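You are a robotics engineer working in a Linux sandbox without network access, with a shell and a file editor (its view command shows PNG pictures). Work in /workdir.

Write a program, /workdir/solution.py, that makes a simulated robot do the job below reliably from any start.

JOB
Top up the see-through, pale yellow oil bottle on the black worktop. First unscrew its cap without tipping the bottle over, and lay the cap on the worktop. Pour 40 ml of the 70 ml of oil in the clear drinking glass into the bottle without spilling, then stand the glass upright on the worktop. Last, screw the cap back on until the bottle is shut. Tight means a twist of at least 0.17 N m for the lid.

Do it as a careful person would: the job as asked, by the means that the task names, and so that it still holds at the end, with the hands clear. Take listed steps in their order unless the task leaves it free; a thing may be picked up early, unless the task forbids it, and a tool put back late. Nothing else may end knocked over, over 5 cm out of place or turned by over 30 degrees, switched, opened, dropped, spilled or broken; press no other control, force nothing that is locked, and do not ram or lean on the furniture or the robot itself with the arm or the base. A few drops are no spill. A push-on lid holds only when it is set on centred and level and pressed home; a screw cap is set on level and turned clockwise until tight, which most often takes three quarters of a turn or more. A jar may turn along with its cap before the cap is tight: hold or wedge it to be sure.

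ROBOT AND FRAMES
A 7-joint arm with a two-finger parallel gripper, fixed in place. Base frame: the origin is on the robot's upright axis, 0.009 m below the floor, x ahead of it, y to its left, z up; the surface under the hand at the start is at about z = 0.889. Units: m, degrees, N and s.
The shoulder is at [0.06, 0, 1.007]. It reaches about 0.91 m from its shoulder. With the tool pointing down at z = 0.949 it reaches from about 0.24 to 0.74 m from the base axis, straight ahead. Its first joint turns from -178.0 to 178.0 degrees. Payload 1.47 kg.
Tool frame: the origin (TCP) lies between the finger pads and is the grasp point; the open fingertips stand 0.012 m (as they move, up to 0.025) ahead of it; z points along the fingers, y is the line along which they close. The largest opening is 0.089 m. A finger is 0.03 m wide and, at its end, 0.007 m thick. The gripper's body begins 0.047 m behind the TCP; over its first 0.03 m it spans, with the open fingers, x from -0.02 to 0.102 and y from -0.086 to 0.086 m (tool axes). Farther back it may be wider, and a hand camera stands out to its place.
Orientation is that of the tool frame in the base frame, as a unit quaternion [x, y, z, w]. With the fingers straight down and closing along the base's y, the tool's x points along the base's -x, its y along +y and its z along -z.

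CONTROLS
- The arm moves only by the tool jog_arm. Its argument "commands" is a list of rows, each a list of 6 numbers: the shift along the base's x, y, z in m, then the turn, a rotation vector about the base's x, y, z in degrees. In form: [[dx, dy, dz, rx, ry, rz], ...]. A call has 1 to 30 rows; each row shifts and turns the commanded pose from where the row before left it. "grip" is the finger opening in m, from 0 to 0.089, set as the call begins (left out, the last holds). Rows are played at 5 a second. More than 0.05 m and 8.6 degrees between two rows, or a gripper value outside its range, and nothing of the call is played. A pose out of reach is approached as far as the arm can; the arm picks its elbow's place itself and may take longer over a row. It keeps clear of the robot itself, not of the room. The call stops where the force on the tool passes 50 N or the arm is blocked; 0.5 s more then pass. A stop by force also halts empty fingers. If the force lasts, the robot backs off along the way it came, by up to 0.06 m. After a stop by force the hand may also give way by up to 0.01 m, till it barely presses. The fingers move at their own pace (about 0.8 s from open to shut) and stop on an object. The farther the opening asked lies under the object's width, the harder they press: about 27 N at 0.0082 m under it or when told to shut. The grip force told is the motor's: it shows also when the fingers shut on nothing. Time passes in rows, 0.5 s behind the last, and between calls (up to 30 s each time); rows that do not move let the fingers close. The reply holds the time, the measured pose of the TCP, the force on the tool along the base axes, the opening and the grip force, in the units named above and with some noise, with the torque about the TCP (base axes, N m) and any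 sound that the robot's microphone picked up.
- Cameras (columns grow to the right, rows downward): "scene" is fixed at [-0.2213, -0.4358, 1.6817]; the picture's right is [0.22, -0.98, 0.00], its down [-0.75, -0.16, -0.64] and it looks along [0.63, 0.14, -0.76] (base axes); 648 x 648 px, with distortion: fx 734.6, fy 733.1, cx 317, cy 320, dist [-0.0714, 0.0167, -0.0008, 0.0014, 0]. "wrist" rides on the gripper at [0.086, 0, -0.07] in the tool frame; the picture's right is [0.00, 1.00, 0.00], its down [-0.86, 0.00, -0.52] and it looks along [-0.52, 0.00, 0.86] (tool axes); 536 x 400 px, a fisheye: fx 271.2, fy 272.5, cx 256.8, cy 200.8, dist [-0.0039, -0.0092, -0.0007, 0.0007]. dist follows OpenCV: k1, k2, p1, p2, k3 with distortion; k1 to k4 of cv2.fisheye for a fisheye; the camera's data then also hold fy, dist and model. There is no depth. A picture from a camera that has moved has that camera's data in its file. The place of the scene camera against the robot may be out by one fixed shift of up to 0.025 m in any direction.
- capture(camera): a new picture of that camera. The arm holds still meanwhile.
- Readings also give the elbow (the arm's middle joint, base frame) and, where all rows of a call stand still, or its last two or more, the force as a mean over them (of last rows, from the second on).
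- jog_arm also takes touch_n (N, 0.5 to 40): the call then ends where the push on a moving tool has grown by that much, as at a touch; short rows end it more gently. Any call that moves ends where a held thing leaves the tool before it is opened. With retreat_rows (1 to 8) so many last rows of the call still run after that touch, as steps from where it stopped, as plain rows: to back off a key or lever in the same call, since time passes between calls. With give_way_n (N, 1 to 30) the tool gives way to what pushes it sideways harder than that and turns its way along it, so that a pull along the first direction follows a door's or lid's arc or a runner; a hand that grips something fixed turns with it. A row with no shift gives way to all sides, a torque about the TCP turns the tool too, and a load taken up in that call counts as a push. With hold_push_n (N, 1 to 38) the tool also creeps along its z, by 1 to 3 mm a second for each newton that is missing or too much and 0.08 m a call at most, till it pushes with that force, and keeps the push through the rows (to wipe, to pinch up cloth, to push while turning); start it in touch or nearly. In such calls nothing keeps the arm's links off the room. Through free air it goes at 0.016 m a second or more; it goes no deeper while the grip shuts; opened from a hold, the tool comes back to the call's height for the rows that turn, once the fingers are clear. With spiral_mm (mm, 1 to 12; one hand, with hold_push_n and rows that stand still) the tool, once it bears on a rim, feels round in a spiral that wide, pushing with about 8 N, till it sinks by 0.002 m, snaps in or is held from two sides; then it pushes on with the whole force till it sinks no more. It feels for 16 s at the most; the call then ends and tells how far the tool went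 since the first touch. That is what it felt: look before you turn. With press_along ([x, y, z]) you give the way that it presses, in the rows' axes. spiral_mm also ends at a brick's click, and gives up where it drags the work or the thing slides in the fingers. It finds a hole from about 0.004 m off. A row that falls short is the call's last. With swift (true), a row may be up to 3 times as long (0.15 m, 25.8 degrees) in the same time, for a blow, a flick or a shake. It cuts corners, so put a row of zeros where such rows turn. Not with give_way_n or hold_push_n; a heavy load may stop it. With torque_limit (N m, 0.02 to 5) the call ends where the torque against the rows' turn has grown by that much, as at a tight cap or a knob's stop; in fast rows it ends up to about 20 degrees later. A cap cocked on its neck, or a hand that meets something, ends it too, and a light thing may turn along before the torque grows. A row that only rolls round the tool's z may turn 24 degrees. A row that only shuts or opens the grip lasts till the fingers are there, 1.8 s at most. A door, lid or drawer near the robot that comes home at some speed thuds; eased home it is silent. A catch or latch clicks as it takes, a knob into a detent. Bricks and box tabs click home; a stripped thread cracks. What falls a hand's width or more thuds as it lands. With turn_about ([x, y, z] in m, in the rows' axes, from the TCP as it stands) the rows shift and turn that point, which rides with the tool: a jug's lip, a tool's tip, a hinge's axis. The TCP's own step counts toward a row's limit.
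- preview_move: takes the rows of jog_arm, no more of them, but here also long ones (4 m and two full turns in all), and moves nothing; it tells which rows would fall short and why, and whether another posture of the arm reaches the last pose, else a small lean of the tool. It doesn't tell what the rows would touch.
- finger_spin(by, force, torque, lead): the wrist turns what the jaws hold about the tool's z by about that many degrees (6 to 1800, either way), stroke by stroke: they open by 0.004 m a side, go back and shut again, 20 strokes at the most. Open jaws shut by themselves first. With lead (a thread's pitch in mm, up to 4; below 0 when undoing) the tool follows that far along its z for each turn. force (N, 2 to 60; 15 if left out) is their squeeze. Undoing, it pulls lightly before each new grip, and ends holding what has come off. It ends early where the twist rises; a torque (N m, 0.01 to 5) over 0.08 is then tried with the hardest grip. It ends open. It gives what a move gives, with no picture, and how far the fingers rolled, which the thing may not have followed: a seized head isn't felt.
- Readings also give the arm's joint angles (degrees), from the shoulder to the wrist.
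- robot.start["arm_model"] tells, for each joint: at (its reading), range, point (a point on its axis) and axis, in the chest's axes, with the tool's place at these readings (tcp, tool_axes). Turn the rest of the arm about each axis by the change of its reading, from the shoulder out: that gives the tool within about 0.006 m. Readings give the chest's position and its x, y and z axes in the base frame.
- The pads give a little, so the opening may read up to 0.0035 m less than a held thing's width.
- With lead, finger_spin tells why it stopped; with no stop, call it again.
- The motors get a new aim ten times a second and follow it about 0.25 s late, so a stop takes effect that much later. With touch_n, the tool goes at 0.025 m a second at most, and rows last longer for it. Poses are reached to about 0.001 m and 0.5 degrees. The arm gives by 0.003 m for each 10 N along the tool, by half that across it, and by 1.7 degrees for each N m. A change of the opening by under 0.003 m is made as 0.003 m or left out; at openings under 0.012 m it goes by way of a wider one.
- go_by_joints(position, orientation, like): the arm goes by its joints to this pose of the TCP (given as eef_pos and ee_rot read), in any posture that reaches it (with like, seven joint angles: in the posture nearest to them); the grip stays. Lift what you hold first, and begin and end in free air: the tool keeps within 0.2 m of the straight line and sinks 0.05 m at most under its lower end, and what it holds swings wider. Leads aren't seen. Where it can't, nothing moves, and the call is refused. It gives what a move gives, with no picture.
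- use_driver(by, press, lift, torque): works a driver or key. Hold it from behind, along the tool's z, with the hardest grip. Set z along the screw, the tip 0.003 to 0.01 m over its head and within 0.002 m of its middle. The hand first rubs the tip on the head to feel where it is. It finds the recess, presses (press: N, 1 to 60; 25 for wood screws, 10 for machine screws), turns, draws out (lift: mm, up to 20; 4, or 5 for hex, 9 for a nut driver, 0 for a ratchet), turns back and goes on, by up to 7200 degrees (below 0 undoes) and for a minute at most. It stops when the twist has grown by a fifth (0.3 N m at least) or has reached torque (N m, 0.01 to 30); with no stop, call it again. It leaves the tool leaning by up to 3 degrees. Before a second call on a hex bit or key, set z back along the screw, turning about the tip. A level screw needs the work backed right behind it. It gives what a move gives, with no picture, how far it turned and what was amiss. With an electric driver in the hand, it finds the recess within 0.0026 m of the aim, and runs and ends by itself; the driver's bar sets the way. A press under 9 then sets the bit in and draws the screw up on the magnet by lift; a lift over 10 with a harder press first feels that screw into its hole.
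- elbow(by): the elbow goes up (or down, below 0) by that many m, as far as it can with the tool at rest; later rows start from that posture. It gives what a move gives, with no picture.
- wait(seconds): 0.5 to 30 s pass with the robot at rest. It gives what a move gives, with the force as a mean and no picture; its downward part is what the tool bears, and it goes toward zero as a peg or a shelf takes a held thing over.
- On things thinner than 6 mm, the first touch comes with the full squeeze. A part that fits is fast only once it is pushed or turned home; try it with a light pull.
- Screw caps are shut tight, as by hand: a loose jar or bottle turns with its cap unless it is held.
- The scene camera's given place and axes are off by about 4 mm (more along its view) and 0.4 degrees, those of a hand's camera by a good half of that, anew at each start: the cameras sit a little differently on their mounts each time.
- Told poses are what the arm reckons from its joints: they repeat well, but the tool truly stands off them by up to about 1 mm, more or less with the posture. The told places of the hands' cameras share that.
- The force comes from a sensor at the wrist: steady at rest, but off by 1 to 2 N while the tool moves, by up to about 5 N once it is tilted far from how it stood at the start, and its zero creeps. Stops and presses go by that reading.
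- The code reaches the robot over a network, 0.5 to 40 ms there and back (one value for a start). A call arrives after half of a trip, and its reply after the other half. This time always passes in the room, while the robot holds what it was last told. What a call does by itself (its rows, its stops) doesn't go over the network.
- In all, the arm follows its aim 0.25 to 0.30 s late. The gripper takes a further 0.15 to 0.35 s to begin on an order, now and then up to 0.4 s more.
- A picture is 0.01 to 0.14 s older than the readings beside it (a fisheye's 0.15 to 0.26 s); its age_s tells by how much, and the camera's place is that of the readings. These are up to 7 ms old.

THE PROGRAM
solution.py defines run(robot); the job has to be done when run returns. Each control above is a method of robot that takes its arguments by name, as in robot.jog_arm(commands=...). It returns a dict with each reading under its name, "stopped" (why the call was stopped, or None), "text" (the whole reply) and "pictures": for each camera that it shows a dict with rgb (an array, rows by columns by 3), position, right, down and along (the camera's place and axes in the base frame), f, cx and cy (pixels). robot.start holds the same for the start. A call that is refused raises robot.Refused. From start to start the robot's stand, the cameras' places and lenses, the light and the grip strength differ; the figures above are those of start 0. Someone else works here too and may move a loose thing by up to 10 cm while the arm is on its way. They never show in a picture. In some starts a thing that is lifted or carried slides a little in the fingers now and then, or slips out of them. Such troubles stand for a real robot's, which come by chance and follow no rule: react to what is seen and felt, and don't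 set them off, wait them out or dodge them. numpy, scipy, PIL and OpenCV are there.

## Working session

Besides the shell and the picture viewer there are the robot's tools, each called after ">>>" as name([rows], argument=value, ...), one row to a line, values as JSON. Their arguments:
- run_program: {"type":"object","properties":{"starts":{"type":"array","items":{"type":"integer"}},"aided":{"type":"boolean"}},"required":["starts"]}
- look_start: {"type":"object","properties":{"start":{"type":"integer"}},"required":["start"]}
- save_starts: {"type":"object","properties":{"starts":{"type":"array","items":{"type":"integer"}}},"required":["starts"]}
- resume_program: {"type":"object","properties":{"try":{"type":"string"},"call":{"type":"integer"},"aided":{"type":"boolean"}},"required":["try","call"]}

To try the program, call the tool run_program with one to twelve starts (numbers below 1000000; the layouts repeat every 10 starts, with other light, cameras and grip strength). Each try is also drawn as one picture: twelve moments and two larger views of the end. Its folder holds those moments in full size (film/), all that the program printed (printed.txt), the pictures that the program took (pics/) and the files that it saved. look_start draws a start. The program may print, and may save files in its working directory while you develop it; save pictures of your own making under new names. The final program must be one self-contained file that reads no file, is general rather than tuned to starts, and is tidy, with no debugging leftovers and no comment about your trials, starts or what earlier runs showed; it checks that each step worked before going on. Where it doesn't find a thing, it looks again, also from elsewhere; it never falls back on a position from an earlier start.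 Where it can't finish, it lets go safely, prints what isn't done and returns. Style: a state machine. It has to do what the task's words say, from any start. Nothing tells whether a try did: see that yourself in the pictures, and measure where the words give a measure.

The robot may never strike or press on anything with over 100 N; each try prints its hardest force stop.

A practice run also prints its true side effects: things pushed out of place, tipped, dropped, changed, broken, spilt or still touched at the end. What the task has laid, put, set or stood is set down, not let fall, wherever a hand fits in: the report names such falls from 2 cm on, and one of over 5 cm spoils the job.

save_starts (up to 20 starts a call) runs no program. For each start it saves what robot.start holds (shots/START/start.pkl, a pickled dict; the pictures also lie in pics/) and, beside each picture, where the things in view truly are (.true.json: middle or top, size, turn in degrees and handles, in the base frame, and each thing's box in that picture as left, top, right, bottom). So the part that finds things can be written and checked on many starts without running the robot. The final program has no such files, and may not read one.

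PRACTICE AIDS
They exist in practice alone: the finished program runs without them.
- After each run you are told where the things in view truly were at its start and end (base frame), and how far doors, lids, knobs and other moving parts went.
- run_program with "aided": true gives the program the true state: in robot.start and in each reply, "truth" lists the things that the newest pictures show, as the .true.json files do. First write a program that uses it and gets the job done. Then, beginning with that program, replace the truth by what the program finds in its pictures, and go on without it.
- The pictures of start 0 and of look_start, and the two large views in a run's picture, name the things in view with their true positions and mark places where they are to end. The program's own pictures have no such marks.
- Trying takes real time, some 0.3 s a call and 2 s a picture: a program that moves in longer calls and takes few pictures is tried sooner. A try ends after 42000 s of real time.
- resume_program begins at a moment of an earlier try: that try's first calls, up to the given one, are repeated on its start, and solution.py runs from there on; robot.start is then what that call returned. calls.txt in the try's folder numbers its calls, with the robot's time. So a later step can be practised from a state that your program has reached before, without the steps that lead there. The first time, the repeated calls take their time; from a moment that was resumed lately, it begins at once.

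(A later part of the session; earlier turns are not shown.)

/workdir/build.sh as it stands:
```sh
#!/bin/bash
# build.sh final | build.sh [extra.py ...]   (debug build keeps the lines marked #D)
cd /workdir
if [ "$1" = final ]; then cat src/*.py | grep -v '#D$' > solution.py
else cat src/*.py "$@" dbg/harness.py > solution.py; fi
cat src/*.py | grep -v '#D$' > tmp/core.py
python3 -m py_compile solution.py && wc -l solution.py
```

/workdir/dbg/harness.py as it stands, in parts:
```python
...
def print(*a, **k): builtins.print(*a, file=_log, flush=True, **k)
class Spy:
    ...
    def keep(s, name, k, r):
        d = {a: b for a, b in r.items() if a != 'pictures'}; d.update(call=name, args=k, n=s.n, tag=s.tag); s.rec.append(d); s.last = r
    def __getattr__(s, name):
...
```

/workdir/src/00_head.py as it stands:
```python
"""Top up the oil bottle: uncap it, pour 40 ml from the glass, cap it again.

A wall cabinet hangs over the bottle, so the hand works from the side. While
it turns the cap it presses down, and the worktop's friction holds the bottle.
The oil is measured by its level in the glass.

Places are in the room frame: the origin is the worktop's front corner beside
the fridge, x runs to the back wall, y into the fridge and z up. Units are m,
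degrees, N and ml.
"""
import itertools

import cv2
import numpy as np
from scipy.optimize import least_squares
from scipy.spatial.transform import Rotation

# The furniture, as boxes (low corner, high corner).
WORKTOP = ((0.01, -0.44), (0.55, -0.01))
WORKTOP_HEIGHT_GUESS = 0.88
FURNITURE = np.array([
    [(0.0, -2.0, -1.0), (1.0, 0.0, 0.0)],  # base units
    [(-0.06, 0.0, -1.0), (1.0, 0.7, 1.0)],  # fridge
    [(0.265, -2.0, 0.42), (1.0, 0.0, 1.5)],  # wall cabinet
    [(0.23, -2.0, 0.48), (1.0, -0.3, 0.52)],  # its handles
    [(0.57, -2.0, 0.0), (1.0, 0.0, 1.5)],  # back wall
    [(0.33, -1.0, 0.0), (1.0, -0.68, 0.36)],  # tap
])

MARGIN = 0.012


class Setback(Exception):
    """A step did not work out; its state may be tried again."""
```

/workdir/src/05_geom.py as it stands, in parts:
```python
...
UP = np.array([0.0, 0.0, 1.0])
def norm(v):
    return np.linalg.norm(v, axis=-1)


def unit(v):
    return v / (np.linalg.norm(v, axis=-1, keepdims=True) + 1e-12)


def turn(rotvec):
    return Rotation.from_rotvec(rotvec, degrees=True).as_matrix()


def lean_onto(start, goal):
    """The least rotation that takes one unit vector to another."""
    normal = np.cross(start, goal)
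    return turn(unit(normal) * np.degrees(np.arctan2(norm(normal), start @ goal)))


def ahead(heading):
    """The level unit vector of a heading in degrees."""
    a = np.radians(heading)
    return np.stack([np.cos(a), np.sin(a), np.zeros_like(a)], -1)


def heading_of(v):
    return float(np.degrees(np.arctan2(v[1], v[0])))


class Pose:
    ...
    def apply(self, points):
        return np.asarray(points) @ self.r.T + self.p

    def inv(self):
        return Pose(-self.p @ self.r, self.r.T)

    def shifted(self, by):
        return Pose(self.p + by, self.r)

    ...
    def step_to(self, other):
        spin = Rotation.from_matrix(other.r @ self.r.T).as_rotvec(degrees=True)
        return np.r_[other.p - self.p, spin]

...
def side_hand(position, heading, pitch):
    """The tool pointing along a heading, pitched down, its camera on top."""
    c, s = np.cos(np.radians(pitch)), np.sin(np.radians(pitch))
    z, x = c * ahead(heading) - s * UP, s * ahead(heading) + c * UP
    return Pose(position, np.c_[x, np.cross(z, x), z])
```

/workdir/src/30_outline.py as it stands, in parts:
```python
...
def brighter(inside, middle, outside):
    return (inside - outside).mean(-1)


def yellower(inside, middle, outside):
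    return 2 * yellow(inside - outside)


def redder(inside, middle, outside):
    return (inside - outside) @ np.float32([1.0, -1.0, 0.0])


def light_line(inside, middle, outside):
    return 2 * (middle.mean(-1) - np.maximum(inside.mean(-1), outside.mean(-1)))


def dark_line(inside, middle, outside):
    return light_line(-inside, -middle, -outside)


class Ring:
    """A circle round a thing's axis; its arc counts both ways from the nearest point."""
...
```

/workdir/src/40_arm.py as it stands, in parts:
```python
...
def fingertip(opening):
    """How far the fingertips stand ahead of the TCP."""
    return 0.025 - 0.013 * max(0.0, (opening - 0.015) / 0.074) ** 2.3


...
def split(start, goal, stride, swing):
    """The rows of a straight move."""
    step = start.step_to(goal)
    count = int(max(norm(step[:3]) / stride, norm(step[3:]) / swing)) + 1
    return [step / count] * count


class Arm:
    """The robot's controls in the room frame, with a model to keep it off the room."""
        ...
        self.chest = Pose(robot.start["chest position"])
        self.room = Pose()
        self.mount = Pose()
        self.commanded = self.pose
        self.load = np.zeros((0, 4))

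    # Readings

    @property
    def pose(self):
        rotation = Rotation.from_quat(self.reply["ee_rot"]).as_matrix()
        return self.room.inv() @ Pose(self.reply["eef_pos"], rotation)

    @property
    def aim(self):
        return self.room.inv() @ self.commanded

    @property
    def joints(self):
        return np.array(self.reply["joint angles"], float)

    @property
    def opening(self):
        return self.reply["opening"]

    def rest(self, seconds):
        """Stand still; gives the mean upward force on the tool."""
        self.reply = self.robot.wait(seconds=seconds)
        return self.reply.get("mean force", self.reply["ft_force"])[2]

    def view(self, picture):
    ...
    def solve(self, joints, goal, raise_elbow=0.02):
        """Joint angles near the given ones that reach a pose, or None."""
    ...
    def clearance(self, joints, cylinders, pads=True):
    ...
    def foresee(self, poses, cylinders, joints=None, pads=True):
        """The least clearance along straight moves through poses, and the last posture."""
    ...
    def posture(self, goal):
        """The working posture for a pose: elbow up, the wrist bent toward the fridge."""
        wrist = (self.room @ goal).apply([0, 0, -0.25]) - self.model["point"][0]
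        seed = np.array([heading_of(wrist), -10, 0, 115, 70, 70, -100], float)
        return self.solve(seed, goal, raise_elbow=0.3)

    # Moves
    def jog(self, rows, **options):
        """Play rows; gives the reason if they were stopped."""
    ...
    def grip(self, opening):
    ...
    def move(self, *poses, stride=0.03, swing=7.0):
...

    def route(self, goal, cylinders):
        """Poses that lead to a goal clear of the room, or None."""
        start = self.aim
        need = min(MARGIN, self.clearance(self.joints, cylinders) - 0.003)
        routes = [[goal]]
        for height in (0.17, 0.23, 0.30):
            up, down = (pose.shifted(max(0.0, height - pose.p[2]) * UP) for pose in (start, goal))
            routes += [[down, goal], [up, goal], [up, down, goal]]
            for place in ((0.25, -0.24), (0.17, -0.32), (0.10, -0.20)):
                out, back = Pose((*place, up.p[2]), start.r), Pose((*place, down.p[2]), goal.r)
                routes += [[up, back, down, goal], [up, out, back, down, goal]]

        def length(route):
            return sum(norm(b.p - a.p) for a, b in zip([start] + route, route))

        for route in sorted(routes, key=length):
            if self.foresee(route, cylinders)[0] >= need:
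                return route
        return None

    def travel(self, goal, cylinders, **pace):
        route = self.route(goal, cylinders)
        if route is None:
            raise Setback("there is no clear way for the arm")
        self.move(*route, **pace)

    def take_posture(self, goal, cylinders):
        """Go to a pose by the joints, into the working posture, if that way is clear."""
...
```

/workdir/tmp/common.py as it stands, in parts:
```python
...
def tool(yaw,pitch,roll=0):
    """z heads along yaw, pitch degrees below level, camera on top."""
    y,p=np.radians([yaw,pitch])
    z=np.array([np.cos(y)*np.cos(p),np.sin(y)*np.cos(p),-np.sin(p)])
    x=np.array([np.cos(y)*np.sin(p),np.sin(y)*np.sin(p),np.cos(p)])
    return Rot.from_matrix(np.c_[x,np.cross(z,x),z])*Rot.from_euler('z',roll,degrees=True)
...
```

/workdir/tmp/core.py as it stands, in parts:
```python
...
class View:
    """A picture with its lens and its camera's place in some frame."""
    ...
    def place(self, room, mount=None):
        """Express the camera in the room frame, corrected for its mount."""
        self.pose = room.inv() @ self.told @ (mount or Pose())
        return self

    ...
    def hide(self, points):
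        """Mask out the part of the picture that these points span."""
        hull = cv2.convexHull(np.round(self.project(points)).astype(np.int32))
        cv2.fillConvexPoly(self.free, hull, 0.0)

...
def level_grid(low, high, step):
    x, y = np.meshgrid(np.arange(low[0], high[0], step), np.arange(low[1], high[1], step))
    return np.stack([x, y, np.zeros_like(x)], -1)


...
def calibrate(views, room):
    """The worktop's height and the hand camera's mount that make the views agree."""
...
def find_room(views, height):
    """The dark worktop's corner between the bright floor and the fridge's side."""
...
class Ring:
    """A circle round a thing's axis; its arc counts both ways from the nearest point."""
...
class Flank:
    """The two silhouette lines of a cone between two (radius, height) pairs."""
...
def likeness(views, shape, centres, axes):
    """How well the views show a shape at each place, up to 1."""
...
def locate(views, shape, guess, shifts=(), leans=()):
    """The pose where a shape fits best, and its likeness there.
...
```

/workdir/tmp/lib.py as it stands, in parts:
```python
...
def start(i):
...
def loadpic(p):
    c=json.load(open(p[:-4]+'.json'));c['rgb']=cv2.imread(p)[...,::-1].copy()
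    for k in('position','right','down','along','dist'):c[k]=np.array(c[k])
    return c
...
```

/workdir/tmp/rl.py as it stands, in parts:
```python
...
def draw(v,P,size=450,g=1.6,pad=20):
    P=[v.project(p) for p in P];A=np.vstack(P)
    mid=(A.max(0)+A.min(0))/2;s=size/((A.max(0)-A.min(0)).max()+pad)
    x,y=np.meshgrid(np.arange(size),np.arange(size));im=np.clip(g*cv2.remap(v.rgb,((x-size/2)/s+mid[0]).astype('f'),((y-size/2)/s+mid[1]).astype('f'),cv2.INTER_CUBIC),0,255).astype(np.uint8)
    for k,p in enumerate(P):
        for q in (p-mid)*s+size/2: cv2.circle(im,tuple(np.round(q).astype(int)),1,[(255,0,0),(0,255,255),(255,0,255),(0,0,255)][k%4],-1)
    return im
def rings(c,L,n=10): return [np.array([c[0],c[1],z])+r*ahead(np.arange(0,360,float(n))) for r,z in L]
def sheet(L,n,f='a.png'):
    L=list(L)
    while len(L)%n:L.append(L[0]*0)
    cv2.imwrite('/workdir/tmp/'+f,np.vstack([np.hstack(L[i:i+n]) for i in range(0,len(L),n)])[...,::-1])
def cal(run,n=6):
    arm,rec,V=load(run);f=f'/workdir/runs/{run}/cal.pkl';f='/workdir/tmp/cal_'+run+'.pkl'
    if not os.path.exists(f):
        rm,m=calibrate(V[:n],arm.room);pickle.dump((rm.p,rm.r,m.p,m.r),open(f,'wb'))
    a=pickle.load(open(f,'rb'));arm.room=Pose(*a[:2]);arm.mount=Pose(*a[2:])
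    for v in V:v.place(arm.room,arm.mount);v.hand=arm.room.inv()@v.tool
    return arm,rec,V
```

View /workdir/tmp/a.png

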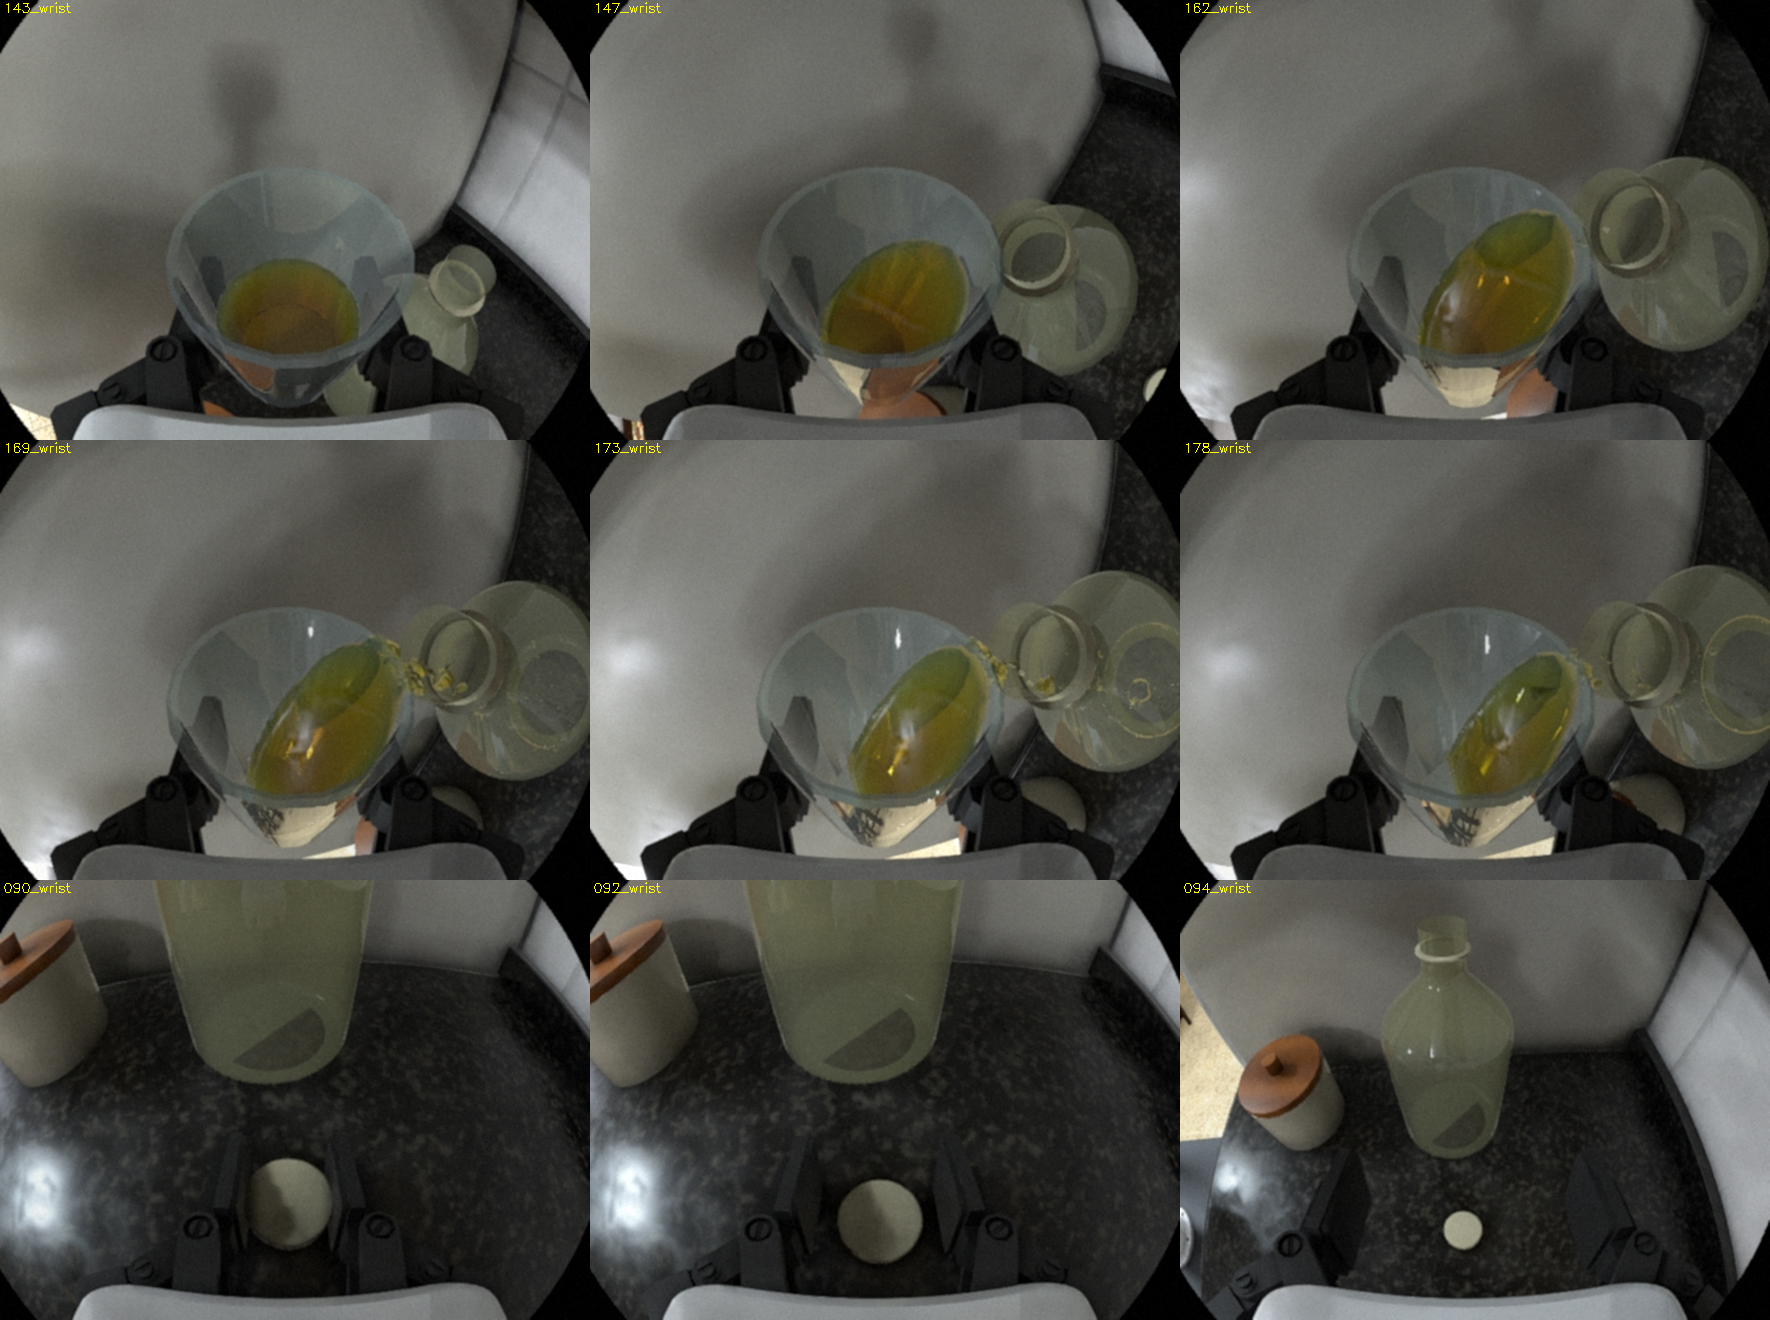

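```bash
cd /workdir
cd tmp && cat > m16.py <<'E'
from rl import *
X,Y,Z=np.eye(3)
RIM=[Ring(.0284,0,light_line,width=.0028,count=20),Ring(.0297,0,brighter,(30,180))]
bore=lambda d:.027-.068*d
def free(v,g,d):
    for reach in(1,.3):
        s,q=locate([v],[Ring(bore(d),0,light_line,(60,180),.001,24)],Pose(g.apply([0,0,-d])),reach*np.diag([.005,.005,.008]))
        ax=g.p-s.p;d=norm(ax);g,_=locate([v],RIM,Pose(g.p,lean_onto(UP,unit(ax))),.001*np.eye(3))
    return round(1000*d,1),np.degrees(g.r[:2,2]).round(1),round(q,2)
for i in(0,11,12,14,15,17):
    arm,rec,V=cal(f'013_start{i}');o=[]
    for k in(13,14,15):
        v=V[k];g,s=locate([v],RIM,Pose(v.hand.p+.0475*UP),[.005*X,.005*Y,.015*Z]);o+=free(v,g,.04)
    print(i,*o)
arm,rec,V=cal('012_start1')
P=lambda k,r='011':View(lib.loadpic(f'/workdir/runs/{r}_start1/pics/{k:03d}_wrist.png')).place(arm.room,arm.mount)
for k,d in((103,.04),(140,.04),(217,.06)):
    v=P(k);g,s=locate([v],RIM,Pose([.1725,-.3167,.0895]),.006*np.eye(3));print(k,*free(v,g,d))
def left(t,head):
    d=np.arange(.00025,.0805,.0005);r=bore(d);t=np.radians(t)
    c=np.clip((bore(0)-d/np.tan(t)-head/np.sin(t))/r,-1,1);return (r*r*(np.arccos(c)-c*np.sqrt(1-c*c))).sum()*.0005*1e6
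for h in(0,.001,.002,.003):print(h,[round(left(t,h),1) for t in(56,58,60,66,70,72,74)])
A=lambda a,b:np.arange(a,b,.1)/1000
def scan(V,mk,c,rs,zs):
    S=np.array([likeness(V,[mk(r)],np.array([[c[0],c[1],z] for z in zs]),np.tile(UP,(len(zs),1))) for r in rs])
    i,j=np.unravel_index(S.argmax(),S.shape);return f'({1000*rs[i]:.1f},{1000*zs[j]:.1f} s{S.max():.2f})'
W=[P(k) for k in(94,143,145,147,162)]
p,s=locate(W,[Ring(.0155,0,light_line,width=.002)],Pose([.33,-.092,.202]),.006*np.eye(3));print(p.p,s,scan(W,lambda r:Ring(r,0,light_line,width=.002),p.p,A(13,18),A(198,206)),scan(W,lambda r:Ring(r,0,yellower,(80,180)),p.p,A(12,17),A(214,222)),scan(W,lambda r:Flank((r,.206),(r,.216),yellower),p.p,A(12,17),A(0,.1)))
sheet([draw(v,rings(p.p,[(.0155,p.p[2]),(.0143,.218)],15),350,1.7) for v in W],5)
E
python3 m16.py
```

```text
0 38.9 [-0.5 -0.2] 0.6 39.0 [-1.1 -1. ] 0.59 39.2 [-0.2 -1.5] 0.62
11 38.7 [-0.3 -0.4] 0.64 38.8 [-0.7 -1.1] 0.54 40.1 [-1.  -3.4] 0.52
12 38.7 [-0.9 -0.9] 0.57 38.7 [-1.3 -0.8] 0.5 40.9 [-1.9 -5.3] 0.49
14 38.7 [-0.5 -0.2] 0.62 42.4 [-1.1 -5.2] 0.54 40.4 [-0.5 -3.8] 0.51
15 38.6 [-0.9 -0.7] 0.58 40.4 [-1.5 -4.5] 0.49 40.2 [-1.4 -3.5] 0.49
17 38.6 [-1.  -0.6] 0.56 39.4 [-1.1 -2.4] 0.49 39.7 [-1.6 -3.6] 0.47
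103 38.6 [-0.7  0.2] 0.49
140 38.7 [-0.9 -0.8] 0.49
217 58.4 [-0.7 -0.2] 0.4
0 [np.float64(70.2), np.float64(64.8), np.float64(59.0), np.float64(41.0), np.float64(29.8), np.float64(24.6), np.float64(19.7)]
0.001 [np.float64(73.5), np.float64(68.3), np.float64(62.6), np.float64(44.5), np.float64(33.1), np.float64(27.7), np.float64(22.6)]
0.002 [np.float64(76.9), np.float64(71.8), np.float64(66.2), np.float64(48.1), np.float64(36.4), np.float64(30.9), np.float64(25.7)]
0.003 [np.float64(80.3), np.float64(75.3), np.float64(69.9), np.float64(51.8), np.float64(39.9), np.float64(34.3), np.float64(28.9)]
[ 0.3357 -0.0937  0.1991] -0.07831763625144958 (15.3,199.2 s-0.08) (12.3,220.7 s0.23) (16.8,0.0 s0.27)
```

View /workdir/tmp/a.png

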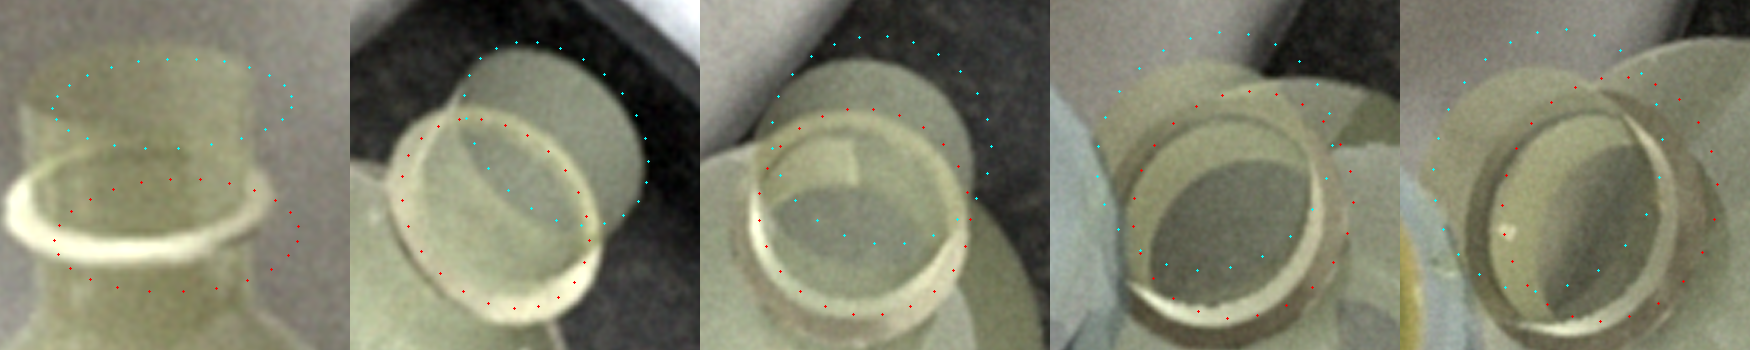

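```bash
cd /workdir
cat > src/35_things.py <<'E'
class Thing:
    """A round thing. Its pose is that of the middle of its top; edge heights count from there."""

    def __init__(self, name, height, tiers, shape):
        self.name, self.height, self.tiers, self.shape = name, height, tiers, shape
        self.radius = max(radius for radius, _ in tiers)


BOTTLE = Thing("bottle", 0.218, [(0.05, 0.15), (0.035, 0.17), (0.018, 0.224)], [
    Ring(0.049, -0.2155, paler, (0, 80), count=8),
    Flank((0.0503, -0.203), (0.0503, -0.083), paler, count=10),
    Flank((0.04, -0.065), (0.022, -0.048), paler, count=3),
    Flank((0.022, -0.048), (0.0145, -0.032), paler, count=3)])
GLASS = Thing("glass", 0.0895, [(0.03, 0.09)], [
    Ring(0.0284, 0.0, light_line, width=0.0028, count=20),
    Ring(0.0297, 0.0, brighter, (30, 180), count=12)])
CAP = Thing("cap", 0.016, [(0.017, 0.016)], [
    Ring(0.0166, 0.0, paler, (80, 180), count=12),
    Ring(0.0166, 0.0, any_step, (0, 80), count=8),
    Flank((0.0172, -0.014), (0.0172, -0.002), paler, count=3),
    Ring(0.0166, -0.016, brighter, (0, 60), count=4)])
CROCK = Thing("crock", 0.0865, [(0.053, 0.105)], [Ring(0.052, 0.0, redder)])
THINGS = (BOTTLE, GLASS, CAP, CROCK)

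OPEN_BOTTLE = BOTTLE.shape + [
    Ring(0.0138, 0.0, paler, (80, 180), count=12),
    Flank((0.014, -0.011), (0.014, -0.001), paler, count=4),
    Ring(0.0152, -0.0155, light_line, (0, 90), width=0.002, count=12)]
SHUT_CAP_TOP = 0.221
THREAD_RISE = 0.003

GLASS_DEPTH = 0.0805
LIP_HEAD = 0.002  # oil stands this high over the lip before it runs


def bore(depth):
    """The glass's inner radius at a depth under its rim."""
    return 0.027 - 0.068 * depth


def oil_under(depth):
    """The oil in the upright glass when its surface lies at a depth under the rim."""
    top, bottom = bore(depth), bore(GLASS_DEPTH)
    return 1e6 * np.pi * (GLASS_DEPTH - depth) * (top * top + top * bottom + bottom * bottom) / 3


def tilt_keeping(oil):
    """The tilt at which the glass holds just so much oil."""
    tilts, step = np.arange(88.0, 20.0, -0.25), 0.0005
    depth, angle = np.arange(step / 2, GLASS_DEPTH, step), np.radians(tilts)[:, None]
    dry = (bore(0) - depth / np.tan(angle) - LIP_HEAD / np.sin(angle)) / bore(depth)
    dry = np.clip(dry, -1, 1)
    wet = bore(depth) ** 2 * (np.arccos(dry) - dry * np.sqrt(1 - dry * dry))
    return float(np.interp(oil, 1e6 * step * wet.sum(1), tilts))


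def oil_in(view, glass):
    """The oil in the upright glass, by the light line round its surface; None if not seen."""
    depths = np.arange(0.01, GLASS_DEPTH - 0.003, 0.0002)
    scores = [likeness([view], [Ring(bore(depth), -depth, light_line, (80, 180), 0.001, 30),
                                Ring(bore(depth), -depth - 0.003, yellower, (130, 180), 0.002, 5)],
                       glass.p[None], glass.r[None, :, 2])[0] for depth in depths]
    return oil_under(depths[np.argmax(scores)]) if max(scores) > 0.25 else None


E
python3 - <<'E'
s=open('/workdir/src/30_outline.py').read()
s=s.replace('''def dark_line(inside, middle, outside):
    return light_line(-inside, -middle, -outside)


''','').replace('''def redder(''','''def paler(*samples):
    return np.maximum(brighter(*samples), yellower(*samples))


def redder(''')
open('/workdir/src/30_outline.py','w').write(s)
s=open('/workdir/src/00_head.py').read()
s=s.replace("[(0.0, -2.0, -1.0), (1.0, 0.0, 0.0)],  # base units","[(0.0, -2.0, -1.0), (1.0, 0.0, -0.012)],  # base units, less the margin on top")
s=s.replace('''# The furniture''','''OIL_WANTED = 40.0
OIL_TOLERANCE = 2.0

# The furniture''')
s=s.replace('''MARGIN = 0.012
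''','''MARGIN = 0.012

# Where the hand looks from (position, heading, pitch), above all that stands on the worktop.
HUB = (0.04, -0.30, 0.41)
LOOKOUTS = [((0.09, -0.30, 0.36), 40, 65), ((0.13, -0.33, 0.29), 100, 55),
            ((0.15, -0.22, 0.28), -20, 70), ((0.12, -0.26, 0.28), 25, 35),
            ((0.20, -0.34, 0.28), 70, 30)]
SEEN = 0.42  # the likeness from which a thing counts as seen

OPEN = 0.089
OPEN_AT_CAP = 0.06
TURNING_PITCH = 15
GLASS_PITCH = 20
LOW_PITCH = 22  # keeps the hand's body off the worktop
TURNING_PRESS = 22.0
SEAL_PRESS = 36.0
SLIP_LEVER = 0.007  # above this twist per newton of press, the bottle turns along
''')
open('/workdir/src/00_head.py','w').write(s)
s=open('/workdir/src/40_arm.py').read()
s=s.replace('''        """Stand still; gives the mean upward force on the tool."""
        self.reply = self.robot.wait(seconds=seconds)
        return self.reply.get("mean force", self.reply["ft_force"])[2]
''','''        self.reply = self.robot.wait(seconds=seconds)
''').replace('''    def rest(self, seconds):''','''    @property
    def force(self):
        return np.array(self.reply.get("mean force", self.reply["ft_force"])) @ self.room.r

    def feel(self, about):
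        """The force on the tool at rest, and the twist about the vertical through a point."""
        forces, twists = [], []
        for _ in range(2):
            self.rest(0.5)
            forces.append(self.force)
            twists.append(self.reply["moment"][2] + np.cross(self.pose.p - about, self.force)[2])
        return np.mean(forces, 0), np.mean(twists)

    def rest(self, seconds):''')
s=s.replace('''        return self.solve(seed, goal, raise_elbow=0.3)
''','''        joints = self.solve(seed, goal, raise_elbow=0.3)
        return joints if joints is not None and joints[5] > 15 and 0 < joints[4] < 150 else None
''')
s=s.replace('''    def route(self''','''    def lower(self, depth):
        """Go down until what is held lands; gives whether it did."""
        rows = split(self.aim, self.aim.shifted(-depth * UP), 0.0015, 1.0)
        return bool(self.jog(rows, touch_n=3.0))

    def press(self, push, tare):
        """Lean down on what is gripped with this force, and with none sideways."""
        for _ in range(5):
            excess = self.force - tare - push * UP
            if np.abs(excess).max() < 1.0:
                break
            step = np.clip(excess / (4000, 4000, 2200), -0.016, 0.016)
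            rows = split(self.aim, self.aim.shifted(step), 0.003, 1.0)
            if self.jog(rows + [np.zeros(6)] * 3):
                raise Setback("the press was stopped")

    def route(self''')
open('/workdir/src/40_arm.py','w').write(s)
E
cat > src/50_job.py <<'E'
# --------------------------------------------------------------------------
# The job
# --------------------------------------------------------------------------
def level(reach):
    return [(reach, 0, 0), (0, reach, 0)]


def cap_grasp(top, heading, pitch):
    """The pads on the cap's sides, their lowest corners about level with its lower edge."""
    hand = side_hand((0, 0, 0), heading, pitch)
    corner = hand.apply([-0.015, 0, fingertip(2 * CAP.radius)])
    drop = CAP.height + (-0.002 if pitch == LOW_PITCH else 0.001)
    return hand.shifted(top + 0.01 * ahead(heading) - drop * UP - corner)


def glass_grasp(top, heading):
    return side_hand(top - 0.0475 * UP, heading, GLASS_PITCH)


def standoff(hand, back, up):
    return hand.shifted(up * UP - back * ahead(heading_of(hand.r[:, 2])))


def swung(pose, centre, angle):
    """A pose turned about the vertical through a point."""
    return Pose(centre, turn(angle * UP)) @ pose.shifted(-centre)


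class Job:
    """A state machine: each state is a method that returns the next one."""

    def __init__(self, robot):
        self.robot = robot
        self.arm = Arm(robot)
        self.surveyed = False
        self.places = {}  # the tops of the things, where they last stood
        self.held = None
        self.hold = None  # the held thing's pose in the tool frame
        self.oil_before = self.oil = None
        self.tilt_reached = None
        self.shut_top = None
        self.turned = 0.0
        self.push = SEAL_PRESS
        self.tight = False

    def run(self):
        state, setbacks = self.survey, 0
        while state:
            print(f"[{state.__name__}] call {self.robot.n} t {self.arm.reply['clock']}"); self.robot.tag = state.__name__  #D
            try:
                state = state()
            except (Setback, self.robot.Refused) as trouble:
                print(f"{state.__name__}: {trouble}")
                setbacks += 1
                if setbacks > DEBUG_SETBACKS: return  #D
                if state == self.withdraw:
                    break
                state = self.recover if setbacks <= 10 else self.withdraw
        self.report()

    def report(self):
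        if abs(self.poured - OIL_WANTED) > 2 * OIL_TOLERANCE:
            print(f"Not done: {self.poured:.0f} ml are poured instead of {OIL_WANTED:.0f} ml.")
        if not self.tight:
            print("Not done: the cap is not screwed back on tight.")
        else:
            print(f"The bottle is shut, with {self.poured:.0f} ml poured in.")

    # What is where

    @property
    def poured(self):
        return 0.0 if self.oil is None else self.oil_before - self.oil

    @property
    def topped_up(self):
        return self.poured > OIL_WANTED - OIL_TOLERANCE

    @property
    def capped(self):
        return self.places[CAP][2] > BOTTLE.height

    def obstacles(self, *ignored):
        return [(*top[:2], radius, height) for thing, top in self.places.items()
                for radius, height in thing.tiers if thing not in (self.held, *ignored)]

    def sight(self, thing, views, shifts, shape=None):
        """Update a thing's place from views; gives how far off it was."""
        guess = Pose(self.places[thing])
        pose, score = locate(views, shape or thing.shape, guess, shifts)
        debug_seen(self, thing, pose, score)  #D
        if score < SEEN:
            raise Setback(f"the {thing.name} is not where it was")
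        self.places[thing] = pose.p
        return norm(pose.p - guess.p)

    def look(self):
        """A hand camera picture in which a held thing is found anew and then masked out."""
        view = self.arm.look()
        if self.held:
            thing = self.check_hold(view)
            rim = (self.held.radius + 0.001) * ahead(np.arange(0.0, 360.0, 20.0))
            view.hide(thing.apply(np.r_[rim, rim - self.held.height * UP]))
        return view

    # Holding and carrying

    def shut_on(self, thing):
        if not 0.8 < self.arm.grip(0.0) / (2 * thing.radius) < 1.05:
            raise Setback(f"the fingers missed the {thing.name}")

    def take_hold(self, thing):
        self.held, self.hold = thing, self.arm.pose.inv() @ Pose(self.places[thing])
        view = self.arm.look()
        return view, self.check_hold(view)

    def check_hold(self, view):
        """Find the held thing between the fingers, where it may have slid."""
        thing, hand = self.held, self.arm.pose
        if self.arm.opening < 1.5 * thing.radius:
            raise Setback(f"the {thing.name} slipped out of the fingers")
        for reach in (0.004, 0.02):
            pose, score = locate([view], thing.shape[:2], hand @ self.hold,
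                                 hand.r.T * [[reach], [0.002], [reach]])
            if score > 0.55 and norm(pose.p - hand.apply(self.hold.p)) < 0.002:
                break
        debug_seen(self, thing, pose, score, hand)  #D
        if score < 0.3:
            raise Setback(f"the {thing.name} does not sit well in the fingers")
        self.hold = hand.inv() @ pose
        depths = np.arange(thing.height - thing.radius, -0.01, -0.02)
        self.arm.load = np.array([(*self.hold.apply(-d * UP), thing.radius) for d in depths])
        return pose

    def carrying(self, top, heading):
        """The tool's pose that has the held thing upright with its top at a place."""
        upright = lean_onto(self.hold.r[:, 2], UP)
        r = turn((heading - heading_of(upright[:, 2])) * UP) @ upright
        return Pose(top - r @ self.hold.p, r)

    def begin(self, plans, *touched):
        """Go to the start of the first list of poses that the arm can follow; gives that list."""
        arm = self.arm
        for plan in plans:
            joints = arm.posture(plan[0])
            if joints is None or arm.foresee(plan, self.obstacles(*touched), joints)[0] < MARGIN:
                continue
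            route = arm.route(plan[0], self.obstacles())
            if route:
                arm.move(*route, **(dict(stride=0.015, swing=4.0) if self.held else {}))
                return plan
        raise Setback("there is no clear way for the arm")

    def free_spots(self, near):
        """Places for the held thing's top where it stands free on the worktop, nearest first."""
        spots = near + level_grid((-0.3, -0.3), (0.3, 0.3), 0.03).reshape(-1, 3)
        spots[:, 2] = self.held.height
        low, high = np.array(WORKTOP) + [[0.06], [-0.06]]
        free = ((low < spots[:, :2]) & (spots[:, :2] < high)).all(1)
        for x, y, radius, _ in self.obstacles():
            free &= norm(spots[:, :2] - (x, y)) > radius + self.held.radius + 0.04
        return sorted(spots[free], key=lambda spot: norm(spot - near))[:20]

    def set_down(self, near):
        """Stand the held thing on the worktop, let go and see it standing."""
        arm, thing = self.arm, self.held

        def plans():
            for spot, heading in itertools.product(self.free_spots(near), (75, 60, 90, 45)):
                hand = self.carrying(spot, heading)
                if thing is CAP:
                    hand = side_hand(spot, heading, LOW_PITCH) @ Pose(-self.hold.p)
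                yield [hand.shifted(0.04 * UP), hand.shifted(0.012 * UP)]

        self.begin(plans())
        bottom = self.check_hold(arm.look()).p[2] - thing.height
        arm.move(arm.aim.shifted((0.015 - bottom) * UP), stride=0.008)
        if not arm.lower(0.025):
            raise Setback(f"the {thing.name} did not land on the worktop")
        self.places[thing] = np.r_[arm.pose.apply(self.hold.p)[:2], thing.height]
        print('   landed', arm.pose.apply(self.hold.p), arm.force)  #D
        self.let_go()
        view = arm.look()
        self.sight(thing, [view], level(0.012))
        return view

    def let_go(self):
        self.arm.grip(OPEN)
        self.held, self.arm.load = None, np.zeros((0, 4))

    # Turning the cap

    def headings(self, pitch):
        """The widest span of headings over which the hand can turn the cap."""
        best, span = [], []
        top = np.r_[self.places[BOTTLE][:2], SHUT_CAP_TOP + 0.01]
        for heading in range(25, 111, 5):
            joints = self.arm.posture(cap_grasp(top, heading, pitch))
            clear = joints is not None and self.arm.clearance(joints, self.obstacles(BOTTLE)) > 0.015
            span = span + [heading] if clear else []
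            best = max(best, span, key=len)
        if len(best) < 3:
            raise Setback("there is no room to turn the cap")
        return best[0], min(best[-1], best[0] + 60)

    def grasp_cap_on_bottle(self, heading):
        """Shut the fingers on the cap from a heading; gives the force read before the touch."""
        arm = self.arm

        def grasp():
            return cap_grasp(self.places[CAP], heading, TURNING_PITCH)

        if norm(arm.aim.p - self.places[CAP]) > 0.03:
            self.begin([[standoff(grasp(), 0.055, 0.025), grasp()]], BOTTLE)
            views = [arm.look()]
            self.sight(CAP, views, level(0.015))
            arm.move(grasp(), stride=0.012)
        else:
            views = [arm.look()]
            self.sight(CAP, views, level(0.012))
            arm.move(grasp(), stride=0.012)
        views.append(arm.look())
        self.sight(CAP, views, 0.004 * np.eye(3))
        self.places[BOTTLE][:2] = self.places[CAP][:2]
        if self.shut_top is None:
            self.shut_top = self.places[CAP][2]
        arm.move(grasp())
        tare = arm.feel(self.places[CAP])[0]
        self.shut_on(CAP)
        return tare

    def stroke(self, angle, push, tare):
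        """Turn the gripped cap while pressing down; gives the twist against it at the end."""
        arm, centre, slack = self.arm, self.places[CAP], self.arm.aim
        pace = 1.2 if push > TURNING_PRESS else 2.5
        count = int(abs(angle) / pace) + 1
        try:
            for part in np.array_split([angle / count] * count, count // 16 + 1):
                arm.press(push, tare)
                lean = arm.aim.p - slack.p
                poses = [swung(slack, centre, a) for a in np.r_[0, np.cumsum(part)]]
                if arm.jog([a.step_to(b) for a, b in zip(poses, poses[1:])]):
                    raise Setback("the turn was stopped")
                slack = poses[-1]
                debug_state(self, 'turn', lean, tare)  #D
            loaded = arm.feel(centre)[1]
        finally:
            arm.jog(split(arm.aim, arm.pose, 0.004, 1.0))
        return loaded

    def release_cap(self):
        """Open the fingers round the cap; gives the force and twist read without it."""
        self.arm.grip(OPEN_AT_CAP)
        return self.arm.feel(self.places[CAP])

    # Pouring

    def pouring(self, heading, tilt):
        """The tool's pose that has the glass at a tilt, with its lip coming over the mouth."""
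        toward = ahead(heading - 75.0)
        back = np.interp(tilt, (0, 25, 42), (0.06, 0.03, 0.004))
        up = np.interp(tilt, (0, 25, 42, 50, 60, 72), (0.05, 0.04, 0.025, 0.013, 0.01, 0.008))
        lip = self.places[BOTTLE] - back * toward + up * UP
        hand = self.carrying(-GLASS.radius * toward, heading)
        return Pose(lip, turn(tilt * np.cross(UP, toward))) @ hand

    def measure_oil(self, view, glass):
        oil = oil_in(view, glass)
        print('   oil', oil)  #D
        if oil is None:
            raise Setback("the oil's level is not to be seen")
        self.oil = oil
        if self.tilt_reached is None:
            self.oil_before = oil

    # States

    def survey(self):
        """Find the worktop, and calibrate the hand camera on its speckles."""
        arm, pictures = self.arm, self.robot.start["pictures"]
        views = [arm.look(), View(self.robot.capture(camera="scene")["pictures"]["scene"])]
        for place in (HUB, None):
            room = find_room(views, WORKTOP_HEIGHT_GUESS)
            if room is None:
                raise Setback("the worktop is not to be seen")
            arm.room = room
            if place:
                arm.move(Pose(place, arm.aim.r))
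                views.append(arm.look())
        if not arm.take_posture(side_hand(*LOOKOUTS[0]), []):
            raise Setback("the arm cannot take its working posture")
        views = views[-1:]
        for lookout in LOOKOUTS:
            arm.travel(side_hand(*lookout), [])
            views.append(arm.look())
        calibration = calibrate(views, arm.room)
        room = calibration and find_room(views, calibration[0].p[2])
        if not room:
            raise Setback("the views of the worktop do not agree")
        arm.room, arm.mount, self.surveyed = room, calibration[1], True
        debug_room(self)  #D
        return self.take_stock([view.place(room, arm.mount) for view in views[2:]])

    def take_stock(self, views):
        """Find all things on the worktop, and go on with what is left to do."""
        low, high = np.array(WORKTOP)
        whole = np.diag(np.r_[(high - low) / 2, 0])[:2]
        for thing in THINGS:
            score = 0.0
            if thing is CAP:
                guess = Pose([*self.places[BOTTLE][:2], SHUT_CAP_TOP])
                pose, score = locate(views, CAP.shape, guess, 0.006 * np.eye(3))
                debug_seen(self, thing, pose, score)  #D
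            guess = Pose([*(low + high) / 2, thing.height])
            standing = locate(views, thing.shape, guess, whole)
            debug_seen(self, thing, *standing)  #D
            if standing[1] > score:
                pose, score = standing
            if score < SEEN:
                raise Setback(f"the {thing.name} is not to be seen")
            self.places[thing] = pose.p
        if self.topped_up:
            return self.tighten if self.capped else self.take_cap
        return self.loosen if self.capped else self.take_glass

    def loosen(self):
        """One anticlockwise stroke."""
        arm = self.arm
        first, last = self.headings(TURNING_PITCH)
        tare = self.grasp_cap_on_bottle(first)
        loaded = self.stroke(last - first, self.push, tare)
        twist = self.release_cap()[1] - loaded
        print('   twist', twist, 'push', self.push, 'turned', self.turned)  #D
        if twist > SLIP_LEVER * self.push:
            self.push = SEAL_PRESS + 2
            raise Setback("the bottle turns along with its cap")
        self.push, self.turned = TURNING_PRESS, self.turned + last - first
        return self.lift_cap if self.turned > 330 else self.loosen

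    def lift_cap(self):
        """Lift the cap off, unless the bottle's weight still hangs on it."""
        arm = self.arm
        tare = self.grasp_cap_on_bottle(np.mean(self.headings(TURNING_PITCH)))
        self.take_hold(CAP)
        seat = arm.aim
        for rise in (0.004, 0.01, 0.025):
            arm.move(seat.shifted(rise * UP), stride=0.002)
            weight = (tare - arm.feel(self.places[CAP])[0])[2]
            debug_state(self, 'lift', weight, tare)  #D
            if weight > 0.7:
                arm.move(seat, stride=0.002)
                self.let_go()
                if self.turned > 900:
                    raise Setback("the cap does not come off")
                return self.loosen
        return self.lay_cap

    def lay_cap(self):
        self.look()
        self.set_down(self.places[BOTTLE] - (0, 0.13, 0))
        self.arm.move(standoff(self.arm.aim, 0.01, 0.06))
        return self.take_glass

    def take_glass(self):
        arm = self.arm
        grasps = (glass_grasp(self.places[GLASS], h) for h in (75, 60, 90, 45, 105, 30))
        plan = self.begin(([standoff(g, 0.07, 0.1), standoff(g, 0.07, 0), g] for g in grasps), GLASS)
        heading = heading_of(plan[0].r[:, 2])
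        self.sight(GLASS, [arm.look()], level(0.02))
        grasp = glass_grasp(self.places[GLASS], heading)
        arm.move(standoff(grasp, 0.06, 0.03), grasp, stride=0.012)
        if self.sight(GLASS, [arm.look()], level(0.01)) > 0.001:
            arm.move(glass_grasp(self.places[GLASS], heading))
        self.shut_on(GLASS)
        self.measure_oil(*self.take_hold(GLASS))
        arm.move(arm.aim.shifted(0.04 * UP), stride=0.008)
        self.look()
        return self.pour

    def pour(self):
        """Tip the glass as far as leaves the right amount in it, then measure what is left."""
        arm = self.arm
        wanted = self.oil_before - OIL_WANTED
        final = tilt_keeping(wanted)
        if self.tilt_reached is not None:
            final += np.clip(self.tilt_reached - tilt_keeping(self.oil), 0, 4)
        brim = tilt_keeping(self.oil) - 5
        plan = self.begin(([self.pouring(heading, tilt) for tilt in (0, 25, 42, final)]
                           for heading in (55, 65, 45, 75, 35, 85)), BOTTLE)
        heading = heading_of(plan[0].r[:, 2])
        self.sight(BOTTLE, [self.look()], level(0.015), OPEN_BOTTLE)
        arm.move(self.pouring(heading, 25), self.pouring(heading, 42), stride=0.006, swing=2.5)
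        self.sight(BOTTLE, [self.look()], level(0.004), OPEN_BOTTLE)
        arm.move(self.pouring(heading, brim), stride=0.003, swing=1.0)
        try:
            for tilt in np.linspace(brim, final, int((final - brim) / 4) + 2)[1:]:
                self.look()
                self.tilt_reached = tilt
                arm.move(self.pouring(heading, tilt), stride=0.003, swing=0.25)
            arm.rest(5.0)
            self.look()  #D
        finally:
            arm.move(*(self.pouring(heading, tilt) for tilt in (50, 42, 25, 0)),
                     stride=0.008, swing=2.5)
        arm.rest(2.0)
        view = arm.look()
        self.measure_oil(view, self.check_hold(view))
        print('   poured', self.poured, 'tilt', final)  #D
        return self.stand_glass if self.topped_up else self.pour

    def stand_glass(self):
        view = self.set_down(self.places[GLASS])
        self.measure_oil(view, Pose(self.places[GLASS]))
        hand = self.arm.aim
        self.arm.move(standoff(hand, 0.06, 0.03), standoff(hand, 0.07, 0.1), stride=0.015)
        return self.take_cap if self.topped_up else self.take_glass

    def take_cap(self):
        arm = self.arm
        grasps = (cap_grasp(self.places[CAP], h, LOW_PITCH) for h in (75, 60, 90, 45, 105, 30))
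        plan = self.begin(([standoff(g, 0.03, 0.05), standoff(g, 0, 0.004)] for g in grasps), CAP)
        heading = heading_of(plan[0].r[:, 2])
        self.sight(CAP, [arm.look()], level(0.02))
        arm.move(cap_grasp(self.places[CAP] + 0.005 * UP, heading, LOW_PITCH), stride=0.01)
        self.sight(CAP, [arm.look()], level(0.008))
        arm.move(cap_grasp(self.places[CAP], heading, LOW_PITCH), stride=0.002)
        self.shut_on(CAP)
        self.take_hold(CAP)
        arm.move(arm.aim.shifted(0.04 * UP), stride=0.008)
        self.look()
        return self.seat_cap

    def seat_cap(self):
        """Set the cap level on the neck and start it on the thread."""
        arm = self.arm
        first, last = self.headings(LOW_PITCH)

        def over_mouth(gap):
            return self.carrying(self.places[BOTTLE] + (CAP.height + gap) * UP, last)

        self.begin([[standoff(over_mouth(0.006), 0.055, 0), over_mouth(0.006)]], BOTTLE)
        self.sight(BOTTLE, [self.look()], level(0.015), OPEN_BOTTLE)
        arm.move(standoff(over_mouth(0.006), 0.04, 0), over_mouth(0.006), stride=0.008)
        self.look()
        arm.move(over_mouth(0.003), stride=0.002)
        tare = arm.feel(self.places[BOTTLE])[0]
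        debug_state(self, 'over', 0, tare)  #D
        landed = arm.lower(0.02)
        top = arm.pose.apply(self.hold.p)
        debug_state(self, 'landed', top, tare)  #D
        if not landed or top[2] > self.shut_top + THREAD_RISE + 0.004:
            arm.move(over_mouth(0.006), standoff(over_mouth(0.006), 0.055, 0), stride=0.004)
            raise Setback("the cap did not go over the neck")
        self.places[CAP] = top
        self.held, arm.load = None, np.zeros((0, 4))
        self.stroke(first - last, 10.0, tare)
        self.release_cap()
        self.push, self.turned = TURNING_PRESS, last - first
        return self.tighten

    def tighten(self):
        """One clockwise stroke; the last is pressed hardest, and the bottle's slip limits it."""
        first, last = self.headings(TURNING_PITCH)
        if self.push > TURNING_PRESS:
            last = min(last, first + 30)
        tare = self.grasp_cap_on_bottle(last)
        loaded = self.stroke(first - last, self.push, tare)
        twist = loaded - self.release_cap()[1]
        self.turned += last - first
        print('   twist', twist, 'push', self.push, 'turned', self.turned, 'rise', self.places[CAP][2] - self.shut_top)  #D
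        if twist > SLIP_LEVER * self.push:
            if self.push > TURNING_PRESS:
                self.tight = True
                return self.withdraw
            self.push = SEAL_PRESS - 2
        if self.turned > 900:
            raise Setback("the cap does not get tight")
        return self.tighten

    def recover(self):
        raise Setback("todo")

    def withdraw(self):
        self.let_go()
        self.arm.move(standoff(self.arm.aim, 0.06, 0.025), stride=0.012)
        self.arm.travel(side_hand(*LOOKOUTS[-1]), self.obstacles())
        self.arm.look(); debug_state(self, 'end', 0, 0)  #D


def run(robot):
    Job(robot).run()
E
cat >> dbg/harness.py <<'E'
DEBUG_SETBACKS = 0
NAMES = {'bottle': 'olive oil bottle', 'glass': 'table glass', 'cap': 'lid', 'crock': 'wooden lid'}
def _truth():
    for r in SPY.rec[::-1]:
        if r['call'] in ('capture', 'start'): return {t['name']: t for t in r.get('truth', [])}
def mm(v): return (1000 * np.asarray(v)).round(1)
def debug_room(job):
    a = job.arm; pickle.dump((a.room.p, a.room.r, a.mount.p, a.mount.r), open('cal.pkl', 'wb'))
    print('   mount', mm(a.mount.p), 'room', a.room.p, round(heading_of(a.room.r[:, 0]), 1), 'err', SPY.true and Pose().step_to(SPY.true.inv() @ a.room))
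def debug_seen(job, thing, pose, score, hand=None):
    t = _truth().get(NAMES[thing.name]); o = ''
    SPY.rec[-1].setdefault('seen', []).append((thing.name, pose.p, pose.r, score))
    if t:
        c = job.arm.room.inv().apply(t['centre']); o = f"err {mm(pose.apply(-thing.height / 2 * UP * (thing.name != 'crock')) - c)} tilt {pose.tilt:.1f}/{t['tilt']} yaw {t['yaw']}"
        if thing.name == 'cap' and 'olive oil bottle' in _truth(): o += f" rel {(t['yaw'] - _truth()['olive oil bottle']['yaw']) % 360}"
    print(f"   {SPY.n} {'held' if hand else 'seen'} {thing.name} {mm(hand.inv().apply(pose.p) if hand else pose.p)} s{score:.2f}", o)
def debug_state(job, tag, x, tare):
    a = job.arm; print(f"   {SPY.n} {tag} {np.round(x, 4)} p {mm(a.pose.p)} F {(a.force - tare).round(1)} Mz {a.reply['moment'][2]} op {a.opening} J {a.joints.round()}")
E
./build.sh
```

```text
1295 solution.py
```

>>> run_program(starts=[1], aided=true)

```text
start 1: the program ran to its end; ended at 336 s after 247 calls; force stops 0; side effects: table glass is still touched; picture: runs/014_start1/film.png
truly, at the start (base frame, m): olive oil bottle middle [0.627, 0.128, 0.979], turned -3.0 degrees; table glass middle [0.455, -0.088, 0.915], turned -3.0 degrees; end worktop top [0.518, -0.09, 0.87], turned -93.0 degrees; souvenir magnet middle [0.275, 0.348, 1.267], turned -93.0 degrees; lid middle [0.627, 0.128, 1.084], turned -3.0 degrees; calendar magnet middle [0.275, 0.355, 1.173], turned -93.0 degrees; wooden lid middle [0.448, 0.157, 0.959], turned -3.0 degrees
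truly, at the end (base frame, m): olive oil bottle middle [0.628, 0.127, 0.979], turned 0.0 degrees; table glass middle [0.544, 0.163, 1.094], turned -23.0 degrees; end worktop top [0.518, -0.09, 0.87], turned -93.0 degrees; wooden lid middle [0.448, 0.157, 0.959], turned -3.0 degrees; salt crock middle [0.448, 0.157, 0.908], turned -3.0 degrees; lid middle [0.62, -0.009, 0.878], turned 13.0 degrees; calendar magnet middle [0.275, 0.355, 1.173], turned -93.0 degrees; souvenir magnet middle [0.275, 0.348, 1.267], turned -93.0 degrees
```

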